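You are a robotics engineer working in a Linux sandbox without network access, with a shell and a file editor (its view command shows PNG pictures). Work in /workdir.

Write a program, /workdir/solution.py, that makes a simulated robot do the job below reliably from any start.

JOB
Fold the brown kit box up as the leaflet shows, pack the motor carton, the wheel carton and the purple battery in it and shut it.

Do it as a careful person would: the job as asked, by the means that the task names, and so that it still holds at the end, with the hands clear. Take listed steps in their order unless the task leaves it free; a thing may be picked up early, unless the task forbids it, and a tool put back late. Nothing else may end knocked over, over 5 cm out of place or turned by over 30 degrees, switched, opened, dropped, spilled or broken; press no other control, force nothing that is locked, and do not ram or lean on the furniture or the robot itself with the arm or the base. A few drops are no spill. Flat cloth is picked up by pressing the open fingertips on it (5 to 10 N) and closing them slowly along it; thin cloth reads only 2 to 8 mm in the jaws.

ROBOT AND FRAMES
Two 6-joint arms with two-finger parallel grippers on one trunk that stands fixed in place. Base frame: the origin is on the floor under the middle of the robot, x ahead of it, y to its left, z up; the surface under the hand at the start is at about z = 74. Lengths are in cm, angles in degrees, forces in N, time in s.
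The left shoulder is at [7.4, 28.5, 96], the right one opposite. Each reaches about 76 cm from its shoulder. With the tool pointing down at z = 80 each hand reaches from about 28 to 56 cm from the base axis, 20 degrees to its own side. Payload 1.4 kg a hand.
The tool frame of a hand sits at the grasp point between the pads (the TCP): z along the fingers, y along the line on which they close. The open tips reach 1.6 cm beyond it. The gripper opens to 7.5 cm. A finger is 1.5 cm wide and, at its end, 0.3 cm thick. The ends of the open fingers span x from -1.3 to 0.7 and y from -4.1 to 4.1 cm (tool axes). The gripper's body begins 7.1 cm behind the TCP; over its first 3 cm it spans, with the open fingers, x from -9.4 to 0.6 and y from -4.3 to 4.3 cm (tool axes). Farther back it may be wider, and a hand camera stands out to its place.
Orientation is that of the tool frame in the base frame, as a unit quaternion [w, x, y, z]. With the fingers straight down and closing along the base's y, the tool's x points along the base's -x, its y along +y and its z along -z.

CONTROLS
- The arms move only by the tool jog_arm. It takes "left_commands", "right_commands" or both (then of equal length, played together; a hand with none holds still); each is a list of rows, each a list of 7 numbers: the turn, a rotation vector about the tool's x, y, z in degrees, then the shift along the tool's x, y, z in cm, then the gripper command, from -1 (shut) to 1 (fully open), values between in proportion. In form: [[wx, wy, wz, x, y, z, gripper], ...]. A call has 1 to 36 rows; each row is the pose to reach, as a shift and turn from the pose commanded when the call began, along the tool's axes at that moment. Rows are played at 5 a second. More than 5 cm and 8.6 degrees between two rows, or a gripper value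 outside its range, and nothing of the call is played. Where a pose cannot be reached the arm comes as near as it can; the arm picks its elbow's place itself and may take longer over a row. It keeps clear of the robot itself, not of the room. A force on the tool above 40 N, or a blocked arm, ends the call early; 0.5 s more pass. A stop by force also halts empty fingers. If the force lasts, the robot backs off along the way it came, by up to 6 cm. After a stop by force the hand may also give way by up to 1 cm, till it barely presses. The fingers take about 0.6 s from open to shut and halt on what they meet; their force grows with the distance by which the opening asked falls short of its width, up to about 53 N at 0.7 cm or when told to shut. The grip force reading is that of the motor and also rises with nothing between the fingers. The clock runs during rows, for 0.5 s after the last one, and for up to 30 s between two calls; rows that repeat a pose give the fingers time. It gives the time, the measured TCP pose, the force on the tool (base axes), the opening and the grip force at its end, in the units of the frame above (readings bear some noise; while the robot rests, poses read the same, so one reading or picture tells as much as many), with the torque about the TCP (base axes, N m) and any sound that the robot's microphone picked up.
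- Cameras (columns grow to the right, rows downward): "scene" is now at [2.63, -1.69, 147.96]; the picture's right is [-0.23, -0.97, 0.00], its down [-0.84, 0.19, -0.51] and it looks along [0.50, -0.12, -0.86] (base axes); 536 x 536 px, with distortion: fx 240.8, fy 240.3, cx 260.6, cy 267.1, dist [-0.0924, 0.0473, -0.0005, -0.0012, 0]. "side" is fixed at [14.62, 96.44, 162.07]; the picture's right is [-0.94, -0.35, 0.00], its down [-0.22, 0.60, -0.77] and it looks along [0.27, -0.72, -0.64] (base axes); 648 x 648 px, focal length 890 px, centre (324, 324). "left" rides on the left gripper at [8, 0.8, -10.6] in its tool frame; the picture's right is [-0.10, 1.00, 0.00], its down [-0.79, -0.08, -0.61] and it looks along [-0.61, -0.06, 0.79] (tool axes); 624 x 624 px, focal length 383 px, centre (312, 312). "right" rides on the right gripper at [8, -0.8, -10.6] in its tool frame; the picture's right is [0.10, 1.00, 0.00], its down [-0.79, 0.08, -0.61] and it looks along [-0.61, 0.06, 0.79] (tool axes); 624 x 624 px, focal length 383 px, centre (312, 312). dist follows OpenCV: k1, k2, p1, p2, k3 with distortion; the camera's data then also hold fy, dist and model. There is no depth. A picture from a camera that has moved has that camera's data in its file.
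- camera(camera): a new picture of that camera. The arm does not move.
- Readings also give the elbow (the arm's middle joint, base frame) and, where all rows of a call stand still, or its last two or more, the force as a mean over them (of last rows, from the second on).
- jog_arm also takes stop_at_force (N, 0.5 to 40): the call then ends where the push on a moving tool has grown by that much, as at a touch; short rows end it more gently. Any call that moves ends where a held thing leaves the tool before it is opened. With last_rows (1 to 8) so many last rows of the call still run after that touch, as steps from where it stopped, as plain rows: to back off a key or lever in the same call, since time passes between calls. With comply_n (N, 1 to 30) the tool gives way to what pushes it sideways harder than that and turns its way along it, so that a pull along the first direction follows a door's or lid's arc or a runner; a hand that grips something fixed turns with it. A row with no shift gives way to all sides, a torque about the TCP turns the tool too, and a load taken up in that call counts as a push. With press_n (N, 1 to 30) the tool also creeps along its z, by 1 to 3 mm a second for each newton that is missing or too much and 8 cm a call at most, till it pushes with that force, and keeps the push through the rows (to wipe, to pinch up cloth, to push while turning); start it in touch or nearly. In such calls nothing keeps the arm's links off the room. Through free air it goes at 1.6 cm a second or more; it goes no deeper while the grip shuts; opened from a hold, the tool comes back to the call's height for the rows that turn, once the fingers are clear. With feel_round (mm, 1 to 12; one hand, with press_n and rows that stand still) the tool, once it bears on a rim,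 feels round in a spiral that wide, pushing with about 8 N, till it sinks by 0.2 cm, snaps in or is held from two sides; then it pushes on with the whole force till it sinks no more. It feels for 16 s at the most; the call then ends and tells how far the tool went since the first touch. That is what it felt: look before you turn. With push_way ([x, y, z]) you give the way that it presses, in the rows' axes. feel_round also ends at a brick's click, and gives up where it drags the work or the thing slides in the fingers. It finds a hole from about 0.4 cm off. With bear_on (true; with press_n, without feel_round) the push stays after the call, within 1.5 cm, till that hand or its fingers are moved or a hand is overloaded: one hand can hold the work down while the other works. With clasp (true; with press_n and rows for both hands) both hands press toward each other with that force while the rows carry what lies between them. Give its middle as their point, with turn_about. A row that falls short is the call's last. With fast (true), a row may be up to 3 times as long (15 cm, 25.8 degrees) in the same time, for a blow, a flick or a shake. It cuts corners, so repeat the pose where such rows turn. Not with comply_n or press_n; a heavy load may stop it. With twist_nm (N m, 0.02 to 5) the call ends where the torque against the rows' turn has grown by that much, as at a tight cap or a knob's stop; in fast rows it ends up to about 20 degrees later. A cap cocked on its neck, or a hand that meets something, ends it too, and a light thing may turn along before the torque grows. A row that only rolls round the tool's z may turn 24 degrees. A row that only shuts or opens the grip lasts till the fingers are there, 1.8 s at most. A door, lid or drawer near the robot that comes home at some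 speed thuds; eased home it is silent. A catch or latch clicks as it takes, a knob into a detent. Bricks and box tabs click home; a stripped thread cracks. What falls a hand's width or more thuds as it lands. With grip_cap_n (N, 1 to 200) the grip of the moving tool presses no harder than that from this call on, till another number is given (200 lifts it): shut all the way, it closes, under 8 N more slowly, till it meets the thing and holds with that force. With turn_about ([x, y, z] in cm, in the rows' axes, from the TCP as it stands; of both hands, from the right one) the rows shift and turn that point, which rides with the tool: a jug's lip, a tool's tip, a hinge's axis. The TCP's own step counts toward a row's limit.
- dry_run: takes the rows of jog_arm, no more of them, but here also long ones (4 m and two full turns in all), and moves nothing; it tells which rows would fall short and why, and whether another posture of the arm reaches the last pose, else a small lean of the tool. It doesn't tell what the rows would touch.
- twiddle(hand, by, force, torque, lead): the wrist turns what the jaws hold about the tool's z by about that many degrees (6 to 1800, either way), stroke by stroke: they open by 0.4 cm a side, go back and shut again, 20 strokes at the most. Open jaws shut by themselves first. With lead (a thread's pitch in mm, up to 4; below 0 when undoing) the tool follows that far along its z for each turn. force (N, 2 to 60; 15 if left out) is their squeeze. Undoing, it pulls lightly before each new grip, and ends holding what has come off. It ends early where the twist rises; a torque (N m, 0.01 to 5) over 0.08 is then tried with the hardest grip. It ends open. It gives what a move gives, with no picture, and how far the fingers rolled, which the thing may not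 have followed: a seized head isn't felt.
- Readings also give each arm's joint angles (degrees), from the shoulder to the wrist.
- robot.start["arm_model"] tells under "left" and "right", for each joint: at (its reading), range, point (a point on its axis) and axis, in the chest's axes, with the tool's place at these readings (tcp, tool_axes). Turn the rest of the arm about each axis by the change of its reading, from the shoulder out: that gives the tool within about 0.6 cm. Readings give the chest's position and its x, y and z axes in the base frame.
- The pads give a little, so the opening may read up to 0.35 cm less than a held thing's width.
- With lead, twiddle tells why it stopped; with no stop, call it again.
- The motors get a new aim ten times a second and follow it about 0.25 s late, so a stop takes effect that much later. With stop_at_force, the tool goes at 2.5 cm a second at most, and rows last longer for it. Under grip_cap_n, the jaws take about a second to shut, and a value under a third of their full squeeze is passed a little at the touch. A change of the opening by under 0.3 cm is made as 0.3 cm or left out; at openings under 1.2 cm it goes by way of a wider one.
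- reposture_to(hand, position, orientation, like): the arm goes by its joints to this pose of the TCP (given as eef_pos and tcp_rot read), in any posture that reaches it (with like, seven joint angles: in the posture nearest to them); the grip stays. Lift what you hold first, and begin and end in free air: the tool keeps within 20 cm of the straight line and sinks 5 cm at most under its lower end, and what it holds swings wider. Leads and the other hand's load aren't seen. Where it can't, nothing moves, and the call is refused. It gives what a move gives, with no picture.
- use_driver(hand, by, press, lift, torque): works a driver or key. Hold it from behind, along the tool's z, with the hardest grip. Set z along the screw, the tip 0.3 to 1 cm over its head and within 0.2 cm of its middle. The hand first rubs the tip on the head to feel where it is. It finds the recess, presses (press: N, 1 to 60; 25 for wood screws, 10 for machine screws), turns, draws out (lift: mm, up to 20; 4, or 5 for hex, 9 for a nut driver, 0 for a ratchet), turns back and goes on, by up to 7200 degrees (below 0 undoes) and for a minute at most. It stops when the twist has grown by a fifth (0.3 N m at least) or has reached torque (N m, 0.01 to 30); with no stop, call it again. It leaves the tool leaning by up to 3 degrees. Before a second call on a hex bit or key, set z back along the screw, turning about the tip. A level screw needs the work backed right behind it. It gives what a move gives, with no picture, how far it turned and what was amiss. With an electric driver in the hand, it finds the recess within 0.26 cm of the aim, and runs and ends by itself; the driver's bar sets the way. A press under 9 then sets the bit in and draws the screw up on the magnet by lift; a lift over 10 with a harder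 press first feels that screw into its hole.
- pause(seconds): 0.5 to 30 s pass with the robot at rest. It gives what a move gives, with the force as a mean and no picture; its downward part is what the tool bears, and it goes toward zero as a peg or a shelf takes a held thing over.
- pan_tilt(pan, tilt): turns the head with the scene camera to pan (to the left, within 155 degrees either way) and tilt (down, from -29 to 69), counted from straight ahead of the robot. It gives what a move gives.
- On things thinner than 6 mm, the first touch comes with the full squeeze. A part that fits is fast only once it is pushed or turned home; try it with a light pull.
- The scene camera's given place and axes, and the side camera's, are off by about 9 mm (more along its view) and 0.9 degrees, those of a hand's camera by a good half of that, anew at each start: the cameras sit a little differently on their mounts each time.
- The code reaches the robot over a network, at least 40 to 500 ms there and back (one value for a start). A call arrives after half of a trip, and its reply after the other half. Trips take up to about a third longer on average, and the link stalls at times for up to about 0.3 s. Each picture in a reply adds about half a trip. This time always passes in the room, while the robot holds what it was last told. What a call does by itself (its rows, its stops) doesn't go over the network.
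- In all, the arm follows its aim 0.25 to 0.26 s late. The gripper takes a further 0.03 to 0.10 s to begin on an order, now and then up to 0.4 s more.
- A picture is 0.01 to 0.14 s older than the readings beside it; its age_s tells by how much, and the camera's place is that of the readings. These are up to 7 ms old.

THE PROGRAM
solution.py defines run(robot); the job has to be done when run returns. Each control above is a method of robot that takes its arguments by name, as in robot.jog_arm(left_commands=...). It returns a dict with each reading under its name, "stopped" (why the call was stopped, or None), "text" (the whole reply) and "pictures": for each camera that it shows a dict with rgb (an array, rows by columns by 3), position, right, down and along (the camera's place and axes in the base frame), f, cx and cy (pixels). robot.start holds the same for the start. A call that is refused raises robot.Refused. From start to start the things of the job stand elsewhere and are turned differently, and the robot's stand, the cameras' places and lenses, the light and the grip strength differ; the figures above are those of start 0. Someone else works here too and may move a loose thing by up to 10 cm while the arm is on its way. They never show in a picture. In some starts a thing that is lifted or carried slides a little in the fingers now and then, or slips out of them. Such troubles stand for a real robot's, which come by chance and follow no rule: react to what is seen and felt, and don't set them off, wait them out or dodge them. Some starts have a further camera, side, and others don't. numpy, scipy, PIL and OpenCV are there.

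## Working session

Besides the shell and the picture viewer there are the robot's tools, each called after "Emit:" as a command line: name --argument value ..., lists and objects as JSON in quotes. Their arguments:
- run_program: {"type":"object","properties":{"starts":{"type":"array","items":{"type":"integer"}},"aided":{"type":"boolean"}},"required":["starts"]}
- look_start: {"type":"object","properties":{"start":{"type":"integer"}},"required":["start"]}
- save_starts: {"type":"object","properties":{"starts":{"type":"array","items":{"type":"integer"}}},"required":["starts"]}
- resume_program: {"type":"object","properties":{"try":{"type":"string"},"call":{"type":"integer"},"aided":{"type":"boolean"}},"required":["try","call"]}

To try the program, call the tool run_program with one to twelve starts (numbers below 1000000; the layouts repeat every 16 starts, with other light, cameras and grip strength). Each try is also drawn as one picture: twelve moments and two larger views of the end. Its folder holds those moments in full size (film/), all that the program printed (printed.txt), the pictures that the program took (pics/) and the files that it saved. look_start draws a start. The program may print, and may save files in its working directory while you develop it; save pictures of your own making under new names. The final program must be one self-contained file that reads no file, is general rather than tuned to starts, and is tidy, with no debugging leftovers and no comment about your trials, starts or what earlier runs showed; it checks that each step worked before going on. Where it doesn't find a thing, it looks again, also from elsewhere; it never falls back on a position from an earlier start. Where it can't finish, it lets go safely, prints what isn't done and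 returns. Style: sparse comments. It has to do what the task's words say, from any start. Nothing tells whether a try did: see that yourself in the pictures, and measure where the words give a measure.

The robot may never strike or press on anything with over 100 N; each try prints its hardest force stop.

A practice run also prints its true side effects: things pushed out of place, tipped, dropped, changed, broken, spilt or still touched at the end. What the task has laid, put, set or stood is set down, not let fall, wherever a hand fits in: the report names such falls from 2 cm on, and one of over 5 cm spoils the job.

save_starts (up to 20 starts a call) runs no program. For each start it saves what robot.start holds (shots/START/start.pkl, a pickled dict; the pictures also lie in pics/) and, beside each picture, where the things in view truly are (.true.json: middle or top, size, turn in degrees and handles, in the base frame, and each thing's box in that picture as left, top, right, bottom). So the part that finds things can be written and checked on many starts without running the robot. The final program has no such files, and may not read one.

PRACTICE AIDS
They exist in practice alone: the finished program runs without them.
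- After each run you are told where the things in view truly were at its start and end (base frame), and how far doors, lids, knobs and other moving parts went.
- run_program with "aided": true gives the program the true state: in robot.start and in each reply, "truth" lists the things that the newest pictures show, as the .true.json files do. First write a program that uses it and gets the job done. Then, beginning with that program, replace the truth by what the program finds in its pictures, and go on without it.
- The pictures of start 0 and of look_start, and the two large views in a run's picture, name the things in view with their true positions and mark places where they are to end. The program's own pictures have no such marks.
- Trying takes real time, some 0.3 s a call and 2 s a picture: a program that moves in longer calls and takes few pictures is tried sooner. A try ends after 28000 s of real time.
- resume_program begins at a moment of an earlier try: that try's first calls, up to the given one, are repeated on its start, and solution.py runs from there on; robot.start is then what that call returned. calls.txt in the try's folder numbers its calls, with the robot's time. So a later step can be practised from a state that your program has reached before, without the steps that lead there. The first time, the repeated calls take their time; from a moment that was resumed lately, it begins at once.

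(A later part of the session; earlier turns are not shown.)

```bash
cd /workdir && cat dev/sight.py dev/pack.py dev/main.py
```

```text
PARKED = {h: Aim((27, 42 * SIDE[h], 98), DOWN, OPEN) for h in HANDS}


class Box:
    """Where the box is believed to stand, and how far each panel is folded."""
    def __init__(s, *place):
        s.angles, s.repeats = {n: 0.0 for n in NAMES[1:]}, 0
        s.move(*place)

    def move(s, x, y, yaw, tilt=0.0):
        """The tilt is about the front wall's foot."""
        s.place, s.tilt, s.R = V(x, y, yaw), tilt, rot(Z, yaw) @ rot(X, tilt)
        s.o = V(x, y, TABLE) + (s.R - rot(Z, yaw)) @ V(0, 8.8, 0)

    def moved(s, *place):
        other = Box(*place)
        other.angles = dict(s.angles)
        return other

    def folded(s, angles):
        other = s.moved(*s.place, s.tilt)
        other.angles.update(angles)
        return other

    def top(s):
        return (placed(s.angles)[2] @ s.R[2]).max() + s.o[2]

    def at(s, *uvw):
        return s.o + s.R @ np.ravel(uvw)

    def local(s, p):
        return (p - s.o) @ s.R

    def aim(s, p, R, gap=0.0, F=(0, 0, 0), at=TIP):
        return Aim(s.at(p), s.R @ R, gap, s.R @ F, at)


def fit_blank(view, guesses, spread, sigmas):
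    """The camera's pose over the flat blank: score, pose, and the information on shifts and turns about a point ahead of it."""
    best = None
    ahead = view.R[:, 2] * 15
    for x, y, yaw in guesses:
        B = rot(Z, yaw)
        pivot, arm, R = B.T @ (view.p + ahead - (x, y, TABLE)), -B.T @ ahead, B.T @ view.R
        state = lambda d: ([(pivot + d[:3] + turned(d[3:]) @ arm, turned(d[3:]) @ R)], {})
        d, info, _, (score,) = refine([view], state, np.zeros(6), spread, sigmas)
        if best is None or score.sum() > best[0].sum():
            best = score, state(d)[0][0], info
    return best if len(best[0]) > 50 and best[0].mean() > 0.85 else None


def find_blank(body):
    """The flat blank as the scene camera places it, the view, and that camera's pose in the blank's frame."""
    for pan, tilt in ((None, None), (10, 55), (-10, 62), (25, 62)):
        if pan is not None:
            body.call('pan_tilt', pan=pan, tilt=tilt)
        view = body.view('scene')
        guesses = search(view, V(42, 8, TABLE), 26, np.arange(-180, 180, 2), 3)
        fit = fit_blank(view, guesses, V(3, 3, 1, 0.7, 0.7, 3), (2, 1.5, 1, 1))
        if fit:
            p, R = fit[1]
            yaw = rotvec(view.R @ R.T)[2]
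            aside = rot(Z, yaw) @ (p - R[:, 2] * p[2] / R[2, 2])
            return Box(*(view.ground(view.K[:2, 2], TABLE) - aside)[:2], yaw), view, fit[1]
    raise Trouble('the flat box was not found')


def fingertips(arm, views):
    """The ends of the open fingers in the picture and on the tool. The hand is dark in every view, and is masked from now on."""
    red = np.max([cv2.GaussianBlur(v.rgb[..., 0].astype(np.float32), (0, 0), 0.5) for v in views], 0)
    arm.blind = cv2.dilate((red < 0.58 * np.median(red[:len(red) // 3])).astype(np.uint8), np.ones((11, 11))) > 0
    ends, found = np.array([(0.5, s * (OPEN / 2 + 0.15), 1.55) for s in (-1, 1)]), []
    for corner in views[0].project(ends, views[0].eye).astype(int) - 40:
        w = cv2.resize(red[corner[1]:corner[1] + 90, corner[0]:corner[0] + 80], None, fx=4, fy=4, interpolation=cv2.INTER_CUBIC)
        dark = w < (np.percentile(w[200:], 5) + np.median(w[:200])) / 2
        labels = cv2.connectedComponents(cv2.morphologyEx(dark.astype(np.uint8), cv2.MORPH_OPEN, np.ones((9, 9))))[1]
        ys, xs = np.nonzero(labels == np.bincount(labels[-1], minlength=2)[1:].argmax() + 1)
        if not len(ys):
            raise Trouble('a fingertip does not show in its camera')
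        found.append(corner + V(xs[ys < ys.min() + 16].mean() + 0.5, ys.min()) / 4 - 0.5)
    return np.array(found), ends


def survey_poses(arm, box, count):
    """Poses over the blank that differ widely in their joints, the first looking straight down."""
    poses = []
    for v, out, across, roll in itertools.product((-6, 8), (0.1, 0.5, 0.9), (-0.5, 0, 0.5), (-90, -45, 0, 45, 90)):
        target = box.at(0, v, 0)
        radial = unit(target - (6, 30 * SIDE[arm.name], TABLE))
        R = tool(radial * out + np.cross(Z, radial) * across - Z, rot(Z, roll) @ -radial)
        aim = Aim(target - R[:, 2] * 11 / math.sqrt(-R[2, 2]) - R[:, 0] * 2, R, OPEN)
        parts = aim.p + np.array([(8, 0, -12), (-9, 0, -12), (0, 0, -20)]) @ R.T
        if arm.free(aim, 12) and parts[:, 0].min() > 24 and parts[:, 2].min() > TABLE + 10:
            poses.append((aim, arm.joints(aim), (R @ V(-0.3, 0, 0.95))[2]))
    if len(poses) < count:
        raise Trouble(f'the box is out of the {arm.name} hand\'s reach')
    chosen = [min(poses, key=lambda p: p[2])]
    while len(chosen) < count:
        chosen.append(max(poses, key=lambda p: min(np.linalg.norm((p[1] - c[1]) * (2, 2, 2, 1, 1, 0.6)) for c in chosen)))
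    return [c[0] for c in chosen]


def adjust(body, box, rough, sightings, tips):
    """Fits the joints' errors, the cameras' mounts and the blank's place to all that was seen."""
    def misses(x):
        B, out = rot(Z, x[2]), [(x[:3] - rough) / (1.5, 1.5, 0.9)]
        for h, errors in zip(HANDS, x[3:].reshape(2, 12)):
            out.append(errors / np.repeat([3.5, 0.5, 0.5], [6, 3, 3]))
            for view, (p, R), weight in sightings[h]:
                P, C = view.arm.camera(view.q, view.eye, errors[:6], errors[6:])
                P, C = B.T @ (P - (*x[:2], TABLE)), B.T @ C
                out.append(weight @ np.r_[P + 15 * C[:, 2] - p - 15 * R[:, 2], rotvec(C @ R.T)])
            if h in tips:
                view, pixels, ends = tips[h]
                out.append((view.project(ends, (view.eye[0] + errors[6:9], turned(errors[9:]) @ view.eye[1])) - pixels).ravel())
        return np.concatenate(out)
    x = np.concatenate([box.place] + [np.r_[a.offset, a.mount] for a in body.arm.values()])
    x = least_squares(misses, x, loss='soft_l1', f_scale=2.0, x_scale='jac', max_nfev=30).x
    box.move(*x[:3])
    for arm, errors in zip(body.arm.values(), x[3:].reshape(2, 12)):
        arm.offset, arm.mount = errors[:6], errors[6:]
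        arm.aim = Aim(*fk(arm.name, arm.sent - arm.way * arm.slack + arm.sag + arm.offset), arm.aim.gap, at=np.zeros(3)).on(TIP)
    return misses(x)


def calibrate(body, box):
    rough, sightings, tips = box.place, {h: [] for h in HANDS}, {}
    for h, arm in body.arm.items():
        views = []
        for aim in survey_poses(arm, box, 10):
            body.swing(**{h: aim})
            view = body.view(h)
            views.append(view)
            fit = fit_blank(view, [box.place], V(1, 1, 1, 2, 2, 2), (6, 4, 3, 2, 1.5, 1)) if sightings[h] else None
            fit = fit or fit_blank(view, search(view, box.o, 7, box.place[2] + np.arange(-12, 13, 1.5), 4), V(3, 3, 3, 6, 6, 3), (10, 8, 6, 4, 3, 2, 1.5, 1, 1))
            if fit:
                noise = np.linalg.inv(fit[2] + 1e-3 * np.eye(6)) + np.diag(np.repeat([0.12, 0.3], 3) ** 2)
                sightings[h].append((view, fit[1], np.linalg.cholesky(np.linalg.inv(noise)).T))
                if len(sightings[h]) >= 6:
                    tips[h] = (view, *fingertips(arm, views))
                m = adjust(body, box, rough, sightings, tips)
                print(h, len(fit[0]), round(fit[0].mean(), 2), 'rms', np.sqrt((m ** 2).mean()).round(2), arm.offset.round(1), arm.mount.round(2), box.place.round(2))  #DEV
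            else: print(h, 'missed')  #DEV
            if h in tips:
                break
        else:
            raise Trouble(f'the {h} camera did not make out the flat box')
        body.swing(**{h: PARKED[h]})


class Table:
    """The x of the table's near edge and of the leaflet's foot, and the places (x, y) that the tray and the leaflet cover."""
    ys = np.arange(-36, 46, 0.5)

    def __init__(s, view, box):
        P = np.stack(np.broadcast_arrays(*np.meshgrid(np.arange(12, 80, 0.5), s.ys), TABLE), -1)
        red, blue = (view.sample(view.rgb[..., k].astype(np.float32), view.project(P)) + 8 for k in (0, 2))
        warm = 1 - blue / red
        usual = lambda a: np.median(a[(abs(P[..., 0] - box.o[0]) < 8) & (warm > 0.25)])
        wood = ((warm > 0.7 * usual(warm)) & (red > 0.4 * usual(red))).mean(0)
        rise = np.convolve(wood, np.repeat([1, -1], 6), 'same')
        s.edge = P[0, np.argmax(rise[:60]), 0] + 1.0
        beside = (P[..., 0] > s.edge + 1) & (abs(box.local(P)[..., :2] - (0, 7.4)) > (12, 25)).any(-1)
        solid = lambda mask: cv2.morphologyEx((mask & beside).astype(np.uint8), cv2.MORPH_OPEN, np.ones((3, 3))) > 0
        white = solid((warm < 0.7 * usual(warm)) & (blue > 1.3 * usual(blue)) & (P[..., 0] > 44))
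        s.things = P[solid(warm < 0.1) | white][:, :2]
        labels = cv2.connectedComponents(white.astype(np.uint8))[1]
        leaflet = labels == np.bincount(labels[white], minlength=2)[1:].argmax() + 1
        s.foot = cv2.erode(np.where(leaflet, P[..., 0], 200).min(1), np.ones((17, 1))).ravel()

    def before_leaflet(s, points):
        """How far the points keep from the leaflet, which leans back by about 28 degrees and is 27 cm high."""
        x, y, z = (points - TABLE * Z).T
        return np.maximum((np.interp(y, s.ys, s.foot) - x) * 0.88 + z * 0.47, z - 27)

    def gap(s, place, low, high):
        """How far the things keep from a rectangle in the frame of a box at that place; below zero if they reach into it."""
        q = (s.things - place[:2]) @ rot(Z, place[2])[:2, :2]
        return np.maximum(low - q, q - high).max(1).min(initial=9)

    def spot(s, box, x, y, near, low, high):
        """The place closest to (x, y) that lies `near` behind the edge and has the rectangle free; None if the box stands about as well."""
        def cost(p):
            short = np.maximum([s.edge + near - p[0], -s.gap(p, low, high)], 0)
            return ((p[0] - x) / 3) ** 2 + ((p[1] - y) / 3.5) ** 2 + (((p[2] + 180) % 360 - 180) / 5) ** 2 + (short * (short + 1.5)).sum()
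        best = min((V(a, b, 0) for a in np.arange(32, 46.1, 0.5) for b in np.arange(4, 19.1, 0.5)), key=cost)
        return best if cost(box.place) > cost(best) + 1.2 else None


def survey(body):
    """Finds the blank, calibrates both arms and the scene camera on it, and maps the table."""
    for h in HANDS:
        body.settle(h, PARKED[h])
    box, view, _ = find_blank(body)
    for _ in range(3):
        body.use(Table(view, box))
        before, failure = box.place, 'the blank does not lie still'
        try:
            calibrate(body, box)
        except Trouble as why:
            before, failure = before + 99, why
            body.recover()
            body.swing(**PARKED)
        again, view, (p, R) = find_blank(body)
        print('scene', before, again.place, box.place)  #DEV
        if (abs(again.place - before) < (0.6, 0.6, 1.5)).all():
            body.head = view.p, view.R = box.at(p), box.R @ R
            return box, body.use(Table(view, box))
        box = again
    raise Trouble(failure)


ITEMS = {'motor carton': (6.2, 3.2, 3.0), 'wheel carton': (4.4, 4.4, 2.4), 'purple battery': (4.8, 2.6, 1.7)}


class Item:
    """A thing to pack: its length, width and height as it lies, the middle of its underside, and its turn."""
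    def __init__(s, name):
        s.name, s.size, s.foot, s.yaw = name, V(*ITEMS[name]), None, 0.0

    def __str__(s):
        return s.name

    def put(s, foot, yaw):
        s.foot, s.yaw = foot, yaw

    def corners(s):
        return s.foot + np.array(list(itertools.product((-0.5, 0.5), (-0.5, 0.5), (0, 1)))) * s.size @ rot(Z, s.yaw).T

    def packed(s, box):
        q = box.local(s.corners())
        return (abs(q[:, :2] - (0, 0.5)) < (7.7, 6.7)).all() and q[:, 2].max() < 4.3

    def crowded(s, grip):
        return 0


SLOTS_IN_BOX = {'motor carton': (3.8, 0.8), 'wheel carton': (-3.4, 3.2), 'purple battery': (-3.4, -2.8)}


def item_grip(point, heading, tilt, gap, side=0.0):
    """The jaws about a thing on the surface at that point, with the fingers pointing along the heading and down."""
    ahead = rot(Z, heading) @ X
    return Aim(point + 1.15 * Z, rot(ahead, side) @ tool(ahead * sin(tilt) - Z * cos(tilt), -ahead), gap, at=V(-0.2, 0, 1.0))


def choose_grip(arm, item):
    """The grip on the thing that is in reach and least askew, and the width that it shuts on."""
    options = []
    for quarter, tilt, side in itertools.product(range(4), (22, 29, 36), (0, 9, -9, 18, -18)):
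        width = item.size[1 - quarter % 2]
        grip = item_grip(item.foot, item.yaw + 90 * quarter, tilt, min(width + 2.4, OPEN), side)
        room = min(arm.room(grip), arm.room(grip.shifted(8 * Z)))
        cost = abs(side) / 9 + (tilt - 22) / 14 + 0.2 * width + 2 * (width > 5.5) + max(12 - room, 0) / 3 + 2 * item.crowded(grip) + 5 * (not arm.free(grip))
        options.append((cost, len(options), grip, width))
    return min(options)[2:]


def pack(body, box, item):
    """Sets a thing down at its place in the box. It is sighted anew before the fingers go down."""
    arm = body.arm['right']
    for _ in range(4):
        grip, width = choose_grip(arm, item)
        above = grip.shifted(-3 * grip.R[:, 2] + 5 * Z)
        if np.linalg.norm(arm.aim.tcp - above.tcp) < 2 and np.linalg.norm(rotvec(arm.aim.R.T @ above.R)) < 25:
            break
        body.swing(right=above.but(gap=OPEN))
        sight_item(body, box, item, 'right')
    else:
        raise Trouble(f'the {item.name} does not lie still')
    body.go(right=[grip.shifted(4 * Z), grip], step=1.2, hold=1)
    held = grip.but(gap=0)
    body.go(right=held, hold=6, grip_cap_n=30)
    state(body, box, f'gripped {width}', 'right')  #DEV
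    if abs(arm.gap - width + 0.1) > 0.6:
        raise Trouble(f'the {item.name} was missed')
    slot = item_grip(box.at(*SLOTS_IN_BOX[item.name], CARD), box.place[2] + 90, 24, 0)
    body.go(right=held.shifted(7 * Z), carrying=True)
    body.go(right=slot.shifted(7.5 * Z), by_joints=True, carrying=True, hold=2)
    body.go(right=[slot.shifted(Z), slot.but(F=-3 * Z)], step=0.8, hold=2, carrying=True)
    state(body, box, 'set', 'right')  #DEV
    if abs(arm.gap - width + 0.1) > 0.8:
        raise Trouble(f'the {item.name} was lost on the way')
    free = slot.but(gap=min(width + 1.4, OPEN))
    body.go(right=[slot, free, free, free.shifted(4 * Z), free.shifted(8 * Z)], rows=2, grip_cap_n=200)
    item.put(box.at(*SLOTS_IN_BOX[item.name], CARD), box.place[2] + 90 * (width == item.size[1]))


def off(box, goal, reach=1.5, turn=5):
    d = box.place - goal[:3]
    return np.hypot(*d[:2]) > reach or abs((d[2] + 180) % 360 - 180) > turn


def shut(box):
    return slope(box) > 172 and box.angles['back wall'] > 80


def tray_step(box, table):
    """The next step while the front wall is not locked."""
    A = box.angles
    far, front = np.interp(A['right side'], (35, 50, 75), (17, 15.5, 13.2)), 20 if min(A['left side'], A['right side']) < 72 else 22.5
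    goal = table.spot(box, 38.5, 12, 8 if A['right side'] < 72 and A['left side'] < 12 else 13.5, (-14, -front), (far, 34))
    if goal is not None and A['front wall'] < 10:
        return drag, table, goal
    for side, start in (('right', start_far_side), ('left', start_near_side)):
        if A[side + ' side'] < 12:
            return start,
        if A[side + ' side'] < 72:
            return raise_side if A[side + ' side'] < 36 else bend_side, side
    for side in HANDS:
        if A[side + ' front ear'] < 75:
            return fold_front_ear, side
    return (start_front,) if A['front wall'] < 9 else (roll_front,)


def lid_step(body, box, table):
    """The next step for back wall and lid, and where the box should stand for it."""
    A, place = box.angles, table.spot(box, 39, 10, 13.5, (-12, -14), (14, 34))
    for side in HANDS:
        if A[side + ' back ear'] < 78:
            return place, fold_back_ear, side
    for side in HANDS:
        if A[side + ' lid wing'] < 62:
            return (place, raise_back) if slope(box) < 25 else (wing_pose(body, box, table), fold_wing, side)
    if A['lid flap'] < 58:
        return place, fold_flap
    for side in HANDS:
        if A[side + ' lid wing'] < 89.5:
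            return place, press_wing, side
    if slope(box) < 28:
        return place, lift_lid
    return table.spot(box, 38, 7, 11, (-12, -14), (14, 30)), None


def next_step(body, box, table, items):
    if box.angles['inner wall'] < 85:
        return tray_step(box, table)
    if not shut(box):
        goal, *step = lid_step(body, box, table)
        goal = np.append(box.place if goal is None else goal, 0)[:4]
        if off(box, goal, 2.5, 7) or abs(box.tilt - goal[3]) > 6:
            step = slide, *goal
        if step[0]:
            return step if holding(body, box) else (take_box,)
        if holding(body, box):
            return release_box,
        for item in items:
            if not item.packed(box):
                return pack, item
        return shut_lid,


def work(body):
    box, table = survey(body)
    items = [Item(name) for name in ITEMS]
    proceed(body, box, table, items)


def proceed(body, box, table, items):
    tries, last = {}, None
    while step := next_step(body, box, table, items):
        action, *arguments = step
        name = ' '.join([action.__name__.replace('_', ' ')] + [str(a) for a in arguments if isinstance(a, (str, Item))])
        tries[name] = tries.get(name, 0) + 1
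        if tries[name] > (14 if action in (drag, slide, take_box) else 8 if action in (start_far_side,) else 4):
            raise Trouble(f'could not {name}')
        if action not in (drag, slide, take_box):
            box.repeats, last = (box.repeats + 1) * (name == last), name
        if begin_step(body, box, name, arguments, items): return  #DEV
        try:
            action(body, box, *arguments)
        except Trouble as why:
            print(f'{name}: {why}')
            body.recover(('left',) if holding(body, box) else HANDS)
        if action is not take_box:
            look(body, box, items)
```

```bash
cd /workdir && cat dev/debug.py dev/look.py dev/mock.py dev/e54.py dev/e55.py dev/lib.py dev/coll.py tmp/sub.py
```

```text
import builtins, pickle, time, base64, zlib, traceback
np.set_printoptions(suppress=True, linewidth=220, precision=2)
_out = open('out.txt', 'w')
def print(*a):
    builtins.print(*a, file=_out, flush=True)

class D:
    T, fresh, log, pics, calls, clock, last, cps = {}, [], [], [], 0, 0.0, None, {}

def _back():
    t = D.T['brown kit box']
    q = (V(*D.T['lid']['centre']) - t['centre']) @ rot(Z, t['yaw']) @ rot(X, t['tilt'])
    def miss(b):
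        R, o = frames({'back wall': b, 'lid': D.T['lid']['now']})['lid']
        return np.linalg.norm((R @ V(0, 21.625, 0.15) + o - (0, 0, 0.15) - q)[1:])
    D.T['back wall'] = dict(D.T.get('back wall', {}), now=float(min(np.arange(-45, 100, 0.5), key=miss)))

def _note(r):
    for t in r.get('truth') or []:
        D.T[t['name'].replace('brown kit box ', '')] = t
    D.fresh = [t['name'].replace('brown kit box ', '') for t in r.get('truth') or []]
    if 'brown kit box' in D.fresh:
        _sides()
        if 'lid' in D.fresh and 'back wall' not in D.fresh: _back(); D.fresh.append('back wall')
    if 'clock' in r: D.clock = r['clock']
    if 'left_eef_pos' in r: D.last = r

_call = Body.call
def _logged(s, control, **kw):
    r = _call(s, control, **kw)
    D.calls += 1
    _note(r)
    D.log.append((D.calls, control, {k: v for k, v in r.items() if k not in ('pictures', 'truth', 'text')}))
    if control == 'camera':
        D.pics.append(dict(call=D.calls, cam=kw['camera'], pic=r['pictures'][kw['camera']], blind=getattr(s.arm.get(kw['camera']), 'blind', False)))
    else:
        for line in r['text'].split('\n'):
            k = line.split(':')[0]
            if not (k.startswith(('left_', 'right_', 'chest', 'head', 'clock')) or 'joints allow' in k or 'so far' in k):
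                print('   !!', D.calls, line)
    return r
Body.call = _logged

def _sides():
    t = D.T['brown kit box']; R = rot(Z, t['yaw']) @ rot(X, t['tilt'] * (t['tilt'] > 1.5))
    for side, sg in (('left', -1), ('right', 1)):
        for e in (' front ear', ' back ear'):
            if side + ' side' not in D.fresh and side + e in D.fresh:
                q, a = (V(*D.T[side + e]['pivot']) - t['centre']) @ R, V(*D.T[side + e]['axis']) @ R
                a = a * np.sign(a[0] * (q[0] - sg * 9.15) + a[2] * q[2])
                D.T[side + ' side'] = dict(now=math.degrees(math.atan2(a[2], sg * a[0]))); D.fresh.append(side + ' side')

def true_box(box):
    t = D.T['brown kit box']
    tilt = t['tilt'] if t['tilt'] > 1.5 else 0
    box.move(*(V(*t['centre']) + rot(Z, t['yaw']) @ V(0, 8.8 * (1 - cos(tilt)) + 0.15 * sin(tilt), 0))[:2], t['yaw'], tilt)
    for n in NAMES[1:]:
        if n in D.fresh and 'now' in D.T[n]: box.angles[n] = D.T[n]['now']

SHORT = {n: ''.join(w[0] for w in n.split()).upper() for n in NAMES}
SHORT.update({'lid': 'LID', 'lid flap': 'FLAP'})
def state(body, box, tag='', *hands):
    t = D.T.get('brown kit box')
    msg = f"[{D.calls} {D.clock:.0f}s] {tag}:"
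    if t:
        d = box.local(V(*t['centre']) + (*D.gauge[:2], 0))
        msg += f" box {d[0]:.1f} {d[1]:.1f} {d[2]:.1f} y{(t['yaw'] + D.gauge[2] - box.place[2] + 180) % 360 - 180:.0f} t{t['tilt']:.0f} | " + ' '.join(f"{SHORT[n]} {D.T[n]['now']:.0f}" for n in NAMES if n in D.fresh and not (box.angles['inner wall'] > 85 and n in LOCKED and abs(D.T[n]['now'] - LOCKED[n]) < 4) and 'now' in D.T[n] and abs(D.T[n]['now']) > 2.5)
    f = lambda v: ','.join(f'{x:.1f}' for x in v)
    for h in hands:
        a = body.arm[h]
        msg += f" | {h[0]} {f(box.local(a.place()))} e {f((a.place() - a.aim.p) @ box.R)} F {','.join(f'{x:.0f}' for x in a.force() @ box.R)} g {a.gap:.1f}/{D.last[h + '_gripper_force']:.0f}"
    print(msg)
    D.cps[D.calls] = snapshot(body, box)

def snapshot(body, box):
    arms = {h: dict(vars(a), aim=dict(vars(a.aim)), table=None, blind=np.packbits(a.blind)) for h, a in body.arm.items()}
    return pickle.dumps(dict(arms=arms, box=vars(box), calls=D.calls, T=D.T, gauge=D.gauge, head=body.head, table=D.table and vars(D.table), items=[vars(i) for i in D.items]))

def restore(robot):
    S = pickle.loads(zlib.decompress(base64.b64decode(SAVED)))
    body = Body.__new__(Body); body.robot = robot; body.arm = {}; body.head = S.get('head')
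    for h, d in S['arms'].items():
        a = body.arm[h] = Arm.__new__(Arm); a.unsure = True; a.blind = False; a.table = None; vars(a).update(d); a.aim = Aim(**d['aim'])
        if getattr(a.blind, 'dtype', 0) == np.uint8: a.blind = np.unpackbits(a.blind).reshape(624, 624) > 0 if len(a.blind) > 1 else False
    box = Box(0, 0, 0); vars(box).update(S['box'])
    D.calls, D.T, D.gauge = S['calls'], S['T'], S.get('gauge', np.zeros(3))
    D.table = Table.__new__(Table); vars(D.table).update(S.get('table') or dict(edge=23, things=np.zeros((0, 2))))
    if not hasattr(D.table, 'foot'): D.table.foot = np.full(len(Table.ys), D.table.things[D.table.things[:, 1] > 0, 0].min(initial=61))
    for a in body.arm.values(): a.table = D.table
    D.items = [Item(n) for n in ITEMS]
    for i, d in zip(D.items, S.get('items', ())): vars(i).update(d)
    if 'lid' in D.T: _back()
    if type(robot).__name__ == 'Mock': robot.resume(body, D.T)
    return body, box

def begin(robot):
    body = Body(robot)
    D.items = [Item(n) for n in ITEMS]
    if MOCK(body):
        for h in HANDS: body.settle(h, PARKED[h])
        box = Box(0, 0, 0); true_box(box); D.table = Table.__new__(Table); vars(D.table).update(robot.table)
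        for a in body.arm.values(): a.table = D.table
    else:
        box, D.table = survey(body)
        print('edge', D.table.edge, 'foot', D.table.foot[::20], [a.offset.round(1) for a in body.arm.values()])
    if D.T: t = D.T['brown kit box']; D.gauge = box.place - (*t['centre'][:2], t['yaw']); print('gauge', D.gauge)
    if P.get('aided'): true_items()
    return body, box

def run(robot):
    _note(robot.start)
    D.side = 'side' in robot.start.get('pictures', {}) or globals().get('HAS_SIDE')
    body = None
    try:
        body, box = restore(robot) if 'SAVED' in globals() else begin(robot)
        if type(robot).__name__ == 'Mock': robot.body, robot.box = body, box
        exp(body, box)
    except Trouble as e:
        print('FAILED', e, [f'{f.name}:{f.lineno}' for f in traceback.extract_tb(e.__traceback__)][1:4])
        if body: state(body, box, 'at failure', *HANDS)
    finally:
        pickle.dump((D.log, D.pics, D.looks), open('log.pkl', 'wb'))
        pickle.dump(D.cps, open('cps.pkl', 'wb'))

MOCK = lambda body: type(body.robot).__name__ == 'Mock'
D.table, D.items, D.looks, D.step, D.gauge = None, [], [], '', np.zeros(3)

def begin_step(body, box, name, arguments, items):
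    D.step = name
    D.cps[D.calls] = snapshot(body, box)
    print(f'## {D.calls} {name}', *[np.round(a, 1) for a in arguments if isinstance(a, (float, int, np.ndarray))])
    return any(name.startswith(k) for k in P.get('stop', ()))

def true_items():
    for i in D.items:
        t = D.T.get(i.name)
        if t: i.put(V(*t['centre'][:2] + D.gauge[:2], t['foot_top_z'][0]), t['yaw'])

def gather(body, box, cameras):
    views = []
    for c in cameras:
        v = body.view(c); D.seen |= set(D.fresh); D.pics[-1]['pose'] = v.p, v.R
        views.append(v)
    return views

def keep(body, box, kind, first):
    D.fresh = list(D.seen)
    D.looks.append(dict(kind=kind, step=D.step, call=D.calls, pics=list(range(first, len(D.pics))), box=pickle.loads(pickle.dumps(vars(box))), items=[dict(vars(i)) for i in D.items],
                        truth={n: D.T[n] for n in D.seen}, gauge=D.gauge))

def look(body, box, items=()):
    hands, views, first, D.seen = ('left',) if holding(body, box) else HANDS, [], len(D.pics), set()
    for x in (5, -7):
        home(body, box, hands, x)
        if not MOCK(body): views += gather(body, box, hands)
    if MOCK(body): return
    views += gather(body, box, ['scene'])
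    keep(body, box, 'box', first)
    state(body, box, 'look')
    true_box(box); true_items()
    box.move(*(box.place + D.gauge), box.tilt)
    for v in views: v.error = (0.15, 0.3) if v.arm else (0.3, 0.3)
    before = box.place
    scores, poses = polish(views, box, [], (8, 6, 4, 3, 2, 1.5, 1))
    print('     seen', (box.place - before).round(1), ' '.join(f'{len(s)}/{s.mean():.1f}' for s in scores if len(s)))

def sight_item(body, box, item, camera):
    if MOCK(body): return
    first, D.seen = len(D.pics), set()
    gather(body, box, [camera]); keep(body, box, item.name, first); true_items()


WAYS = 12


def line_maps(view, tolerances):
    """Per tolerance in pixels and per direction, the log odds that an edge of the model belongs at each pixel."""
    g = cv2.GaussianBlur(view.grey, (0, 0), 0.9)
    gx, gy, xx, xy, yy = (cv2.Sobel(g, -1, *d, ksize=3) for d in ((1, 0), (0, 1), (2, 0), (1, 1), (0, 2)))
    free, maps = view.free.astype(np.float32), []
    blur = lambda a, sigma: cv2.blur(cv2.blur(a, (int(1.2 * sigma) * 2 + 1,) * 2), (int(1.2 * sigma) * 2 + 1,) * 2)
    mean = lambda a, sigma: blur(a * free, sigma) / (blur(free, sigma) + 1e-3)
    u, v = np.mgrid[-9:10, -9:10][::-1]
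    for way in np.arange(WAYS) * np.pi / WAYS:
        c, s = math.cos(way), math.sin(way)
        kernel = np.exp(-0.5 * ((u * c + v * s) / view.stroke) ** 2 - 0.5 * ((v * c - u * s) / 0.5) ** 2).astype(np.float32)
        along = lambda a: cv2.filter2D(a, -1, kernel / kernel.sum())
        strength = np.hypot(along(c * gy - s * gx) / 2, np.maximum(along(s * s * xx - 2 * s * c * xy + c * c * yy), 0) * 1.5)
        strength = np.maximum(strength - 0.7 * np.hypot(along(c * gx + s * gy) / 2, 0), 0)
        odds = 1 - 1 / (1 + (strength / TUNE['level']) ** 3)
        usual = mean(odds, 16) + TUNE['floor']
        maps.append([np.log(TUNE['miss'] + mean(odds, t) / usual) * free for t in tolerances])
    return np.array(maps).swapaxes(0, 1)


TUNE = dict(level=0.05, floor=0.08, miss=0.45)


def lookup(view, maps, ends):
    """What the maps give for pieces of edge, from their two ends in the camera's frame."""
    a, b = (q[..., :2] / np.maximum(q[..., 2:], 1) * view.K.diagonal()[:2].astype(q.dtype) for q in ends)
    d, at = b - a, ((a + b) / 2 + view.K[:2, 2] + 0.5).astype(int)
    way = np.round(np.arctan2(d[..., 1], d[..., 0]) * (WAYS / np.pi)).astype(int) % WAYS
    within = ((at >= 0) & (at < maps.shape[:0:-1])).all(-1)
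    at *= within[..., None]
    return maps[way, at[..., 1], at[..., 0]] * within * np.minimum(np.hypot(d[..., 0], d[..., 1]) / 11, 1)


def pieces(angles):
    """The panels' frames, and the middle and half length of each piece of edge."""
    F, middles, halves = frames(angles), [], []
    shape = np.broadcast_shapes(*map(np.shape, angles.values()))
    for k, (R, t) in enumerate(F.values()):
        R = np.broadcast_to(R, shape + (3, 3)).swapaxes(-1, -2)
        middles.append(SITE_AT[SITE_PANEL == k] @ R + t[..., None, :])
        halves.append(SITE_HALF[SITE_PANEL == k] @ R)
    return F, np.concatenate(middles, -2), np.concatenate(halves, -2)


def rate(views, poses, angles, level):
    """How well the views show the box with these angles, which may be arrays of guesses."""
    F, P, half = pieces(angles)
    return sum((lookup(v, v.maps[level], [(P + s * half - p) @ R for s in (-1, 1)]) * ~hidden(F, p, P)).sum(-1) for v, (p, R) in zip(views, poses))


def sweep(views, box, reach, step, turns, level, count=1):
    """The likeliest places of the box around its present one."""
    F, P, half = pieces(box.angles)
    axis = np.arange(-reach, reach + 0.01, step)
    shifts = np.array(list(itertools.product(axis, axis, [0])))
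    fits = np.zeros((len(turns), len(shifts)))
    for view in views:
        shown = np.flatnonzero(~hidden(F, box.local(view.p), P))[::1 + (len(shifts) > 200)]
        for fit, turn in zip(fits, turns):
            b = box.moved(*(box.place + (0, 0, turn)), box.tilt)
            ends = [((P[shown] + s * half[shown]) @ b.R.T + b.o - view.p) @ view.R for s in (-1, 1)]
            fit += lookup(view, view.maps[level], [q.astype(np.float32) + (shifts @ view.R).astype(np.float32)[:, None] for q in ends]).sum(1)
    places = (box.place + shifts + np.reshape(turns, (-1, 1, 1)) * Z).reshape(-1, 3)
    fits, best = fits.ravel(), []
    for _ in range(count):
        best.append(places[fits.argmax()])
        fits[(abs(places - best[-1]) < (2.5, 2.5, 7)).all(1)] = -np.inf
    return best


RANGES = {'side': (0, 126), 'ear': (-60, 126), 'front wall': (0, 91), 'wall top': (0, 91), 'inner wall': (0, 101),
          'back wall': (-36, 91), 'lid': (-6, 97), 'flap': (-20, 121), 'wing': (-10, 121)}
RANGES = {n: next(r for k, r in RANGES.items() if n.endswith(k)) for n in NAMES[1:]}


def seen_from(views, box):
    return [(box.local(v.p), box.R.T @ v.R) for v in views]


def bend(views, box, expected, level):
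    """Tries each crease over its whole range, and chained ones in pairs; an angle that is not expected has to show clearly."""
    poses = seen_from(views, box)
    loose = [n for n in expected]
    pairs = [(a, b) for a, b in (('back wall', 'lid'), ('front wall', 'wall top')) if a in loose and b in loose]
    for names in pairs + [(n,) for n in loose]:
        axes = [np.r_[np.arange(*RANGES[n], 4 if len(names) == 1 else 7), box.angles[n]] for n in names]
        if len(names) == 2:
            axes = [a[np.abs(a[:, None] - expected[n]).min(1) < 43] for a, n in zip(axes, names)]
        guesses = dict(zip(names, (g.ravel() for g in np.meshgrid(*axes))))
        fit = rate(views, poses, {**box.angles, **guesses}, level)
        for n, a in guesses.items():
            fit -= TUNE['doubt'] * np.log1p((np.abs(a[:, None] - expected[n]).min(1) / 8) ** 2)
        box.angles.update({n: a[fit.argmax()] for n, a in guesses.items()})


TUNE.update(doubt=1.0)


def polish(views, box, loose, sigmas):
    """Fits place and angles to the edges, allowing for small errors in the cameras' poses. Returns the scores and those errors."""
    n = 3 + len(loose)

    def state(x):
        b = box.moved(*x[:3], box.tilt)
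        return ([(p + d[:3], R @ turned(d[3:])) for (p, R), d in zip(seen_from(views, b), x[n:].reshape(-1, 6))],
                {**box.angles, **dict(zip(loose, x[3:]))})
    x = np.r_[box.place, [box.angles[k] for k in loose], np.zeros(6 * len(views))]
    spread = np.concatenate([(1, 1, 3), [6] * len(loose), *[np.repeat(v.error, 3) for v in views]])
    x, info, _, scores = refine(views, state, x, spread, sigmas)
    box.move(*x[:3], box.tilt)
    box.angles.update(zip(loose, x[3:]))
    return scores, state(x)[0]


def perceive(views, box, expected):
    for v in views:
        v.maps = line_maps(v, v.tolerances)
    found = []
    for place in sweep(views, box, 12, 1.0, np.arange(-15, 16, 3), 0, 2):
        b = box.moved(*place, box.tilt)
        b.move(*sweep(views, b, 1.5, 0.5, np.arange(-3, 3.1, 1.5), 0)[0], box.tilt)
        bend(views, b, expected, 0)
        b.move(*sweep(views, b, 0.75, 0.25, np.arange(-2, 2.1, 1), 1)[0], box.tilt)
        bend(views, b, expected, 1)
        found.append((rate(views, seen_from(views, b), b.angles, 1), len(found), b))
    b = max(found)[2]
    rough = b.moved(*b.place, b.tilt)
    scores, poses = polish(views, b, list(expected), (4, 3, 2, 1.5, 1))
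    return b, rough, scores, poses, [f[0] for f in found]
import sys, json, glob, os, runpy, pickle
sys.path.insert(0,'/workdir/dev')
from kin import *
import coll
class Mock:
    body=None
    class Refused(Exception): pass
    def __init__(s, n):
        s.start=pickle.load(open(f'/workdir/shots/{n}/start.pkl','rb'))
        T={}
        for f in glob.glob(f'/workdir/shots/{n}/pics/*.true.json'):
            for t in json.load(open(f))['things']: T[t['name']]=t
        if len(sys.argv)>4: T['brown kit box']['centre'][:2]=map(float,sys.argv[2:4]); T['brown kit box']['yaw']=float(sys.argv[4])
        s.start['truth']=list(T.values()); s.trace=[]; s.near={}
        t=T['blue parts tray']; g=np.array([(a,b,0) for a in np.arange(-5.75,6,.5) for b in np.arange(-12,12.1,.5)])@rot(Z,t['yaw']).T+t['centre']
        far=[67,66,61,60.5,54,70,66,59.5,49,51,58,58.5,62,52,70,68][n%16]
        s.table=dict(edge=[26,27,26.5,22.5,21.5,29.5,28.5,22.5,18,20,22,23,21.5,21.5,29,25][n%16],foot=np.where(np.arange(-36,46,.5)>-9,far,999.),things=np.vstack([g[:,:2],[(far,y) for y in range(-8,36)]]))
        s.items=[T[k]['centre'] for k in ('motor carton','wheel carton','purple battery')]
        s.cur=dict(s.start,text='clock: 0'); s.P={h:(np.array(s.start[h+'_eef_pos']),quat_R(s.start[h+'_tcp_rot'])) for h in HANDS}
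    def resume(s, body, T):
        s.cur['truth']=list(T.values())
        for h,a in body.arm.items(): s.P[h]=fk(h,a.sent); s.put(h,*fk(h,a.q))
    def put(s,h,p,R): s.cur[h+'_eef_pos']=list(p); s.cur[h+'_tcp_rot']=R_quat(R)
    def reposture_to(s,hand,position,orientation):
        s.P[hand]=np.array(position),quat_R(orientation); s.put(hand,*s.P[hand]); return dict(s.cur)
    def jog_arm(s, left_commands=None, right_commands=None, **kw):
        if 'part' not in sys._getframe(3).f_locals: return dict(s.cur)
        part=sys._getframe(3).f_locals['part']; hands=sys._getframe(3).f_locals['hands']; body=sys._getframe(3).f_locals['s']
        f=sys._getframe(3); 
        while f.f_code.co_name in ('play','go','swing','<lambda>','push','land','leave'): f=f.f_back
        for row in part:
            Q={h:(row[hands.index(h)][0],row[hands.index(h)][2]) if h in hands else (body.arm[h].sent,body.arm[h].aim) for h in HANDS}
            A={h:ik(h,Q[h][1].tcp,Q[h][1].R) for h in HANDS}; g={h:Q[h][1].gap for h in HANDS}
            v=[coll.apart(A['left'],A['right'],*g.values()),coll.apart(Q['left'][0],Q['right'][0],*g.values()),min(min(coll.plate(h,A[h],g[h]),coll.plate(h,Q[h][0],g[h])) for h in HANDS),min(coll.floor(h,A[h],g[h]) for h in HANDS),min(body.arm[h].room(Q[h][1]) for h in HANDS),0,coll.items(A['right'],g['right'],s.items) if f.f_code.co_name!='pack' else 9]
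            k=f"""{f.f_globals['D'].step}/{f.f_code.co_name}:{f.f_lineno}:{f.f_locals.get("side",f.f_locals.get("name",""))}"""; s.near[k]=np.minimum(s.near.get(k,99),v)
        off=np.max([abs(r[0]-body.arm[h].joints(r[2])) for row in part for h,r in zip(hands,row)],0); s.near[k][5]=min(s.near[k][5],-max(np.linalg.norm(rotvec(fk(h,r[0])[1].T@fk(h,body.arm[h].joints(r[2]))[1])) for h,r in zip(hands,part[-1])))
        if os.environ.get('OFF') and off.max()>9: print(sys._getframe(1).f_globals['D'].calls+1,k,off.round(0),np.max([np.linalg.norm(fk(h,r[0])[0]-fk(h,body.arm[h].joints(r[2]))[0]) for row in part for h,r in zip(hands,row)]).round(1))
        for row in part: s.trace.append({h:(dict(vars(row[hands.index(h)][2])) if h in hands else dict(vars(body.arm[h].aim))) for h in HANDS})
        for h,rows in (('left',left_commands),('right',right_commands)):
            if rows is None: continue
            assert 1<=len(rows)<=36
            p0,R0=s.P[h]; pp,Rp=p0,R0
            for row in rows:
                R=R0@turned(row[:3]); p=p0+R0@row[3:6]
                k=3 if kw.get('fast') else 1
                assert np.linalg.norm(p-pp)<=5*k and np.linalg.norm(rotvec(R.T@Rp))<=8.6*k, ('row too long',np.linalg.norm(p-pp),np.linalg.norm(rotvec(R.T@Rp)))
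                pp,Rp=p,R
            s.P[h]=(p,R); s.put(h,*fk(h,body.arm[h].joints(part[-1][hands.index(h)][2]))); s.cur[h+'_finger_gap']=(rows[-1][6]+1)*3.75 or (f.f_locals['width'] if f.f_code.co_name=='pack' else 0.9 if h=='right' and (f.f_code.co_name=='take_box' or s.cur[h+'_finger_gap']==0.9) else 0.2)
        s.cur['clock']+=len(part)*0.2+0.7
        return dict(s.cur)
    def camera(s,camera): return dict(pictures={camera:s.start['pictures'].get(camera,s.start['pictures']['scene'])},truth=s.cur['truth'])
    def pause(s,seconds): return s.cur
    def pan_tilt(s,**k): return s.cur
if __name__=='__main__':
    os.chdir('/workdir/tmp')
    m=Mock(int(sys.argv[1])); runpy.run_path(os.environ.get('SOL','/workdir/solution.py'))['run'](m); pickle.dump(m.trace,open('trace.pkl','wb'))
    bad=[l for l in open('out.txt') if 'FAILED' in l or 'cannot' in l or 'missed' in l or 'no room' in l or 'out of' in l][:3]
    print(bad or 'mock ok', round(m.cur['clock']))
    for k,v in m.near.items():
        if (v<(2,1.5,1,0.5,4,-18,0.5)).any(): print('  near',k,'arms/sent/plate/table/joint/endlag/items',v.round(1))
P.update(aided=1)
def exp(body, box):
    proceed(body, box, D.table, D.items)
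P.update(aided=1,stop=['fold front'])
def exp(body, box):
    proceed(body, box, D.table, D.items)
import sys; sys.path.insert(0,'/workdir/dev')
import sys,pickle,json,glob,os,time
for _f in ('kin','model','see','body','sight','look','job'): exec(open(f'/workdir/dev/{_f}.py').read())
np.set_printoptions(suppress=True,linewidth=200,precision=2)
def draw(view,pose,angles,scores=None,edges=None,k=1):
    im=cv2.resize(view.rgb[...,::-1],None,fx=k,fy=k,interpolation=cv2.INTER_CUBIC).copy()
    e=Edges(view,pose,angles,2); sc=e.score(np.zeros(len(e.ids)))
    for p,s in zip(e.uv,sc): cv2.circle(im,(int((p[0]+.5)*k*8-4),int((p[1]+.5)*k*8-4)),10,(0,255,0) if s>0.3 else (0,0,255) if s<-0.3 else (0,255,255),-1,cv2.LINE_AA,3)
    return im
def grid(ims,cols,sz=None,out='/workdir/tmp/a.png'):
    ims=[cv2.resize(i,(sz,sz),interpolation=cv2.INTER_AREA) if sz else i for i in ims]
    while len(ims)%cols: ims.append(ims[0]*0)
    cv2.imwrite(out,np.vstack([np.hstack(ims[i:i+cols]) for i in range(0,len(ims),cols)]))
def start(n): return pickle.load(open(f'/workdir/shots/{n}/start.pkl','rb'))
def truth(n):
    return {t['name'].replace('brown kit box ',''):t for f in glob.glob(f'/workdir/shots/{n}/pics/*.true.json') for t in json.load(open(f))['things']}
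def truebox(T): t=T['brown kit box']; return Box(*t['centre'][:2],t['yaw'])
def loadpic(f):
    d=json.load(open(f.replace('.png','.json'))); d['rgb']=cv2.imread(f)[...,::-1].copy(); return d
def fill(T):
    """True angles of all panels, with parents derived from their children."""
    t=T['brown kit box']; tilt=t['tilt'] if t['tilt']>1.5 else 0
    c,s=math.cos(math.radians(tilt)),math.sin(math.radians(tilt))
    b=Box(*(V(*t['centre'])+rot(Z,t['yaw'])@V(0,8.8*(1-c)+0.15*s,0))[:2],t['yaw'],tilt); A={}
    for n in NAMES[1:]:
        if n in T and 'now' in T[n]: A[n]=T[n]['now']
    for side,sg in (('left',-1),('right',1)):
        for e in (' front ear',' back ear'):
            if side+' side' not in A and side+e in T:
                q=b.local(V(*T[side+e]['pivot'])); a=V(*T[side+e]['axis'])@b.R; a*=np.sign(a[0]*(q[0]-sg*9.15)+a[2]*(q[2]-0.15))
                A[side+' side']=math.degrees(math.atan2(a[2],sg*a[0]))
    return b,A
def looks(run):
    L,P,K=pickle.load(open(glob.glob(f'/workdir/runs/{run}*')[0]+'/log.pkl','rb')); out=[]
    for k in K:
        views=[]
        for i in k['pics']:
            v=View(P[i]['pic']); v.p,v.R=P[i]['pose']; v=cardish(v); v.free*=~np.array(P[i].get('blind',False)); v.cam=P[i]['cam']; views.append(v)
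        box=Box(0,0,0); vars(box).update(k['box']); out.append(dict(k,views=views,box=box))
    return out
import numpy as np
from kin import *
_S=[('t',(0,0,0.5),1.0,1),('t',(-1.5,0,-3),1.8,1),('t',(-6,0,-6),2,1),('t',(-1,0,-6),2,1),('t',(-4.4,0,-9),4.5,0),('t',(-4.4,0,-13),3.5,0),('t',(8,0,-11),3,0),('t',(3,0,-11),2,0),('t',(7,0,-14),2,0),
   ('4',(7.4,0,0),3.7,0),('4',(7.4,0,5.5),4.0,0),('4',(0,2,0),4.1,0),('4',(0,-2,0),4.1,0),('4',(3.5,0,4),3.7,0),('f',(-6,0,0),3,0),('f',(-12,0,0),3,0),('f',(-18,0,0),3,0),('f',(-24.5,0,-6),4.5,0)]
_S=[(k,c,r,sg*f) for k,c,r,f in _S for sg in ((1,-1) if f else (1,))]
RAD=np.array([s[2] for s in _S])
def balls(h,q,gap):
    p,R,(sh,el,j4,w,R4)=fk(h,q,True); R3=R4@rot(Y,-q[3])
    return np.array([p+R@(V(*c)+Y*f*gap/2) if k=='t' else j4+R4@V(*c) if k=='4' else j4+R3@V(*c) for k,c,_,f in _S])
def apart(ql,qr,gl,gr):
    a,b=balls('left',ql,gl),balls('right',qr,gr)
    return (np.linalg.norm(a[:,None]-b[None],axis=2)-RAD[:,None]-RAD[None]).min()
def plate(h,q,gap):
    a=balls(h,q,gap)[:-2]; d=np.maximum(np.maximum(a-(16,45,89.3),V(-20,-45,83)-a),0)
    return (np.linalg.norm(d,axis=1)-RAD[:-2]).min()
def floor(h,q,gap):
    return (balls(h,q,gap)[4:,2]-RAD[4:]).min()-74
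def items(q,gap,centres):
    a=balls('right',q,gap); d=np.inf
    for c in centres:
        d=min(d,(np.hypot(np.maximum(np.linalg.norm(a[:,:2]-c[:2],axis=1)-3,0),np.maximum(a[:,2]-77.4,0))-RAD).min())
    return d
def sub(f,a,b,count=1):
    f='/workdir/dev/'+f+'.py' if '/' not in f else f
    s=open(f).read(); assert a in s,(f,a); assert s.count(a)==count,(f,a,s.count(a)); open(f,'w').write(s.replace(a,b))
def cut(f,a,b,new):
    f='/workdir/dev/'+f+'.py' if '/' not in f else f
    s=open(f).read(); i=s.index(a); j=s.index(b,i+1) if b else len(s); open(f,'w').write(s[:i]+new+s[j:])
```

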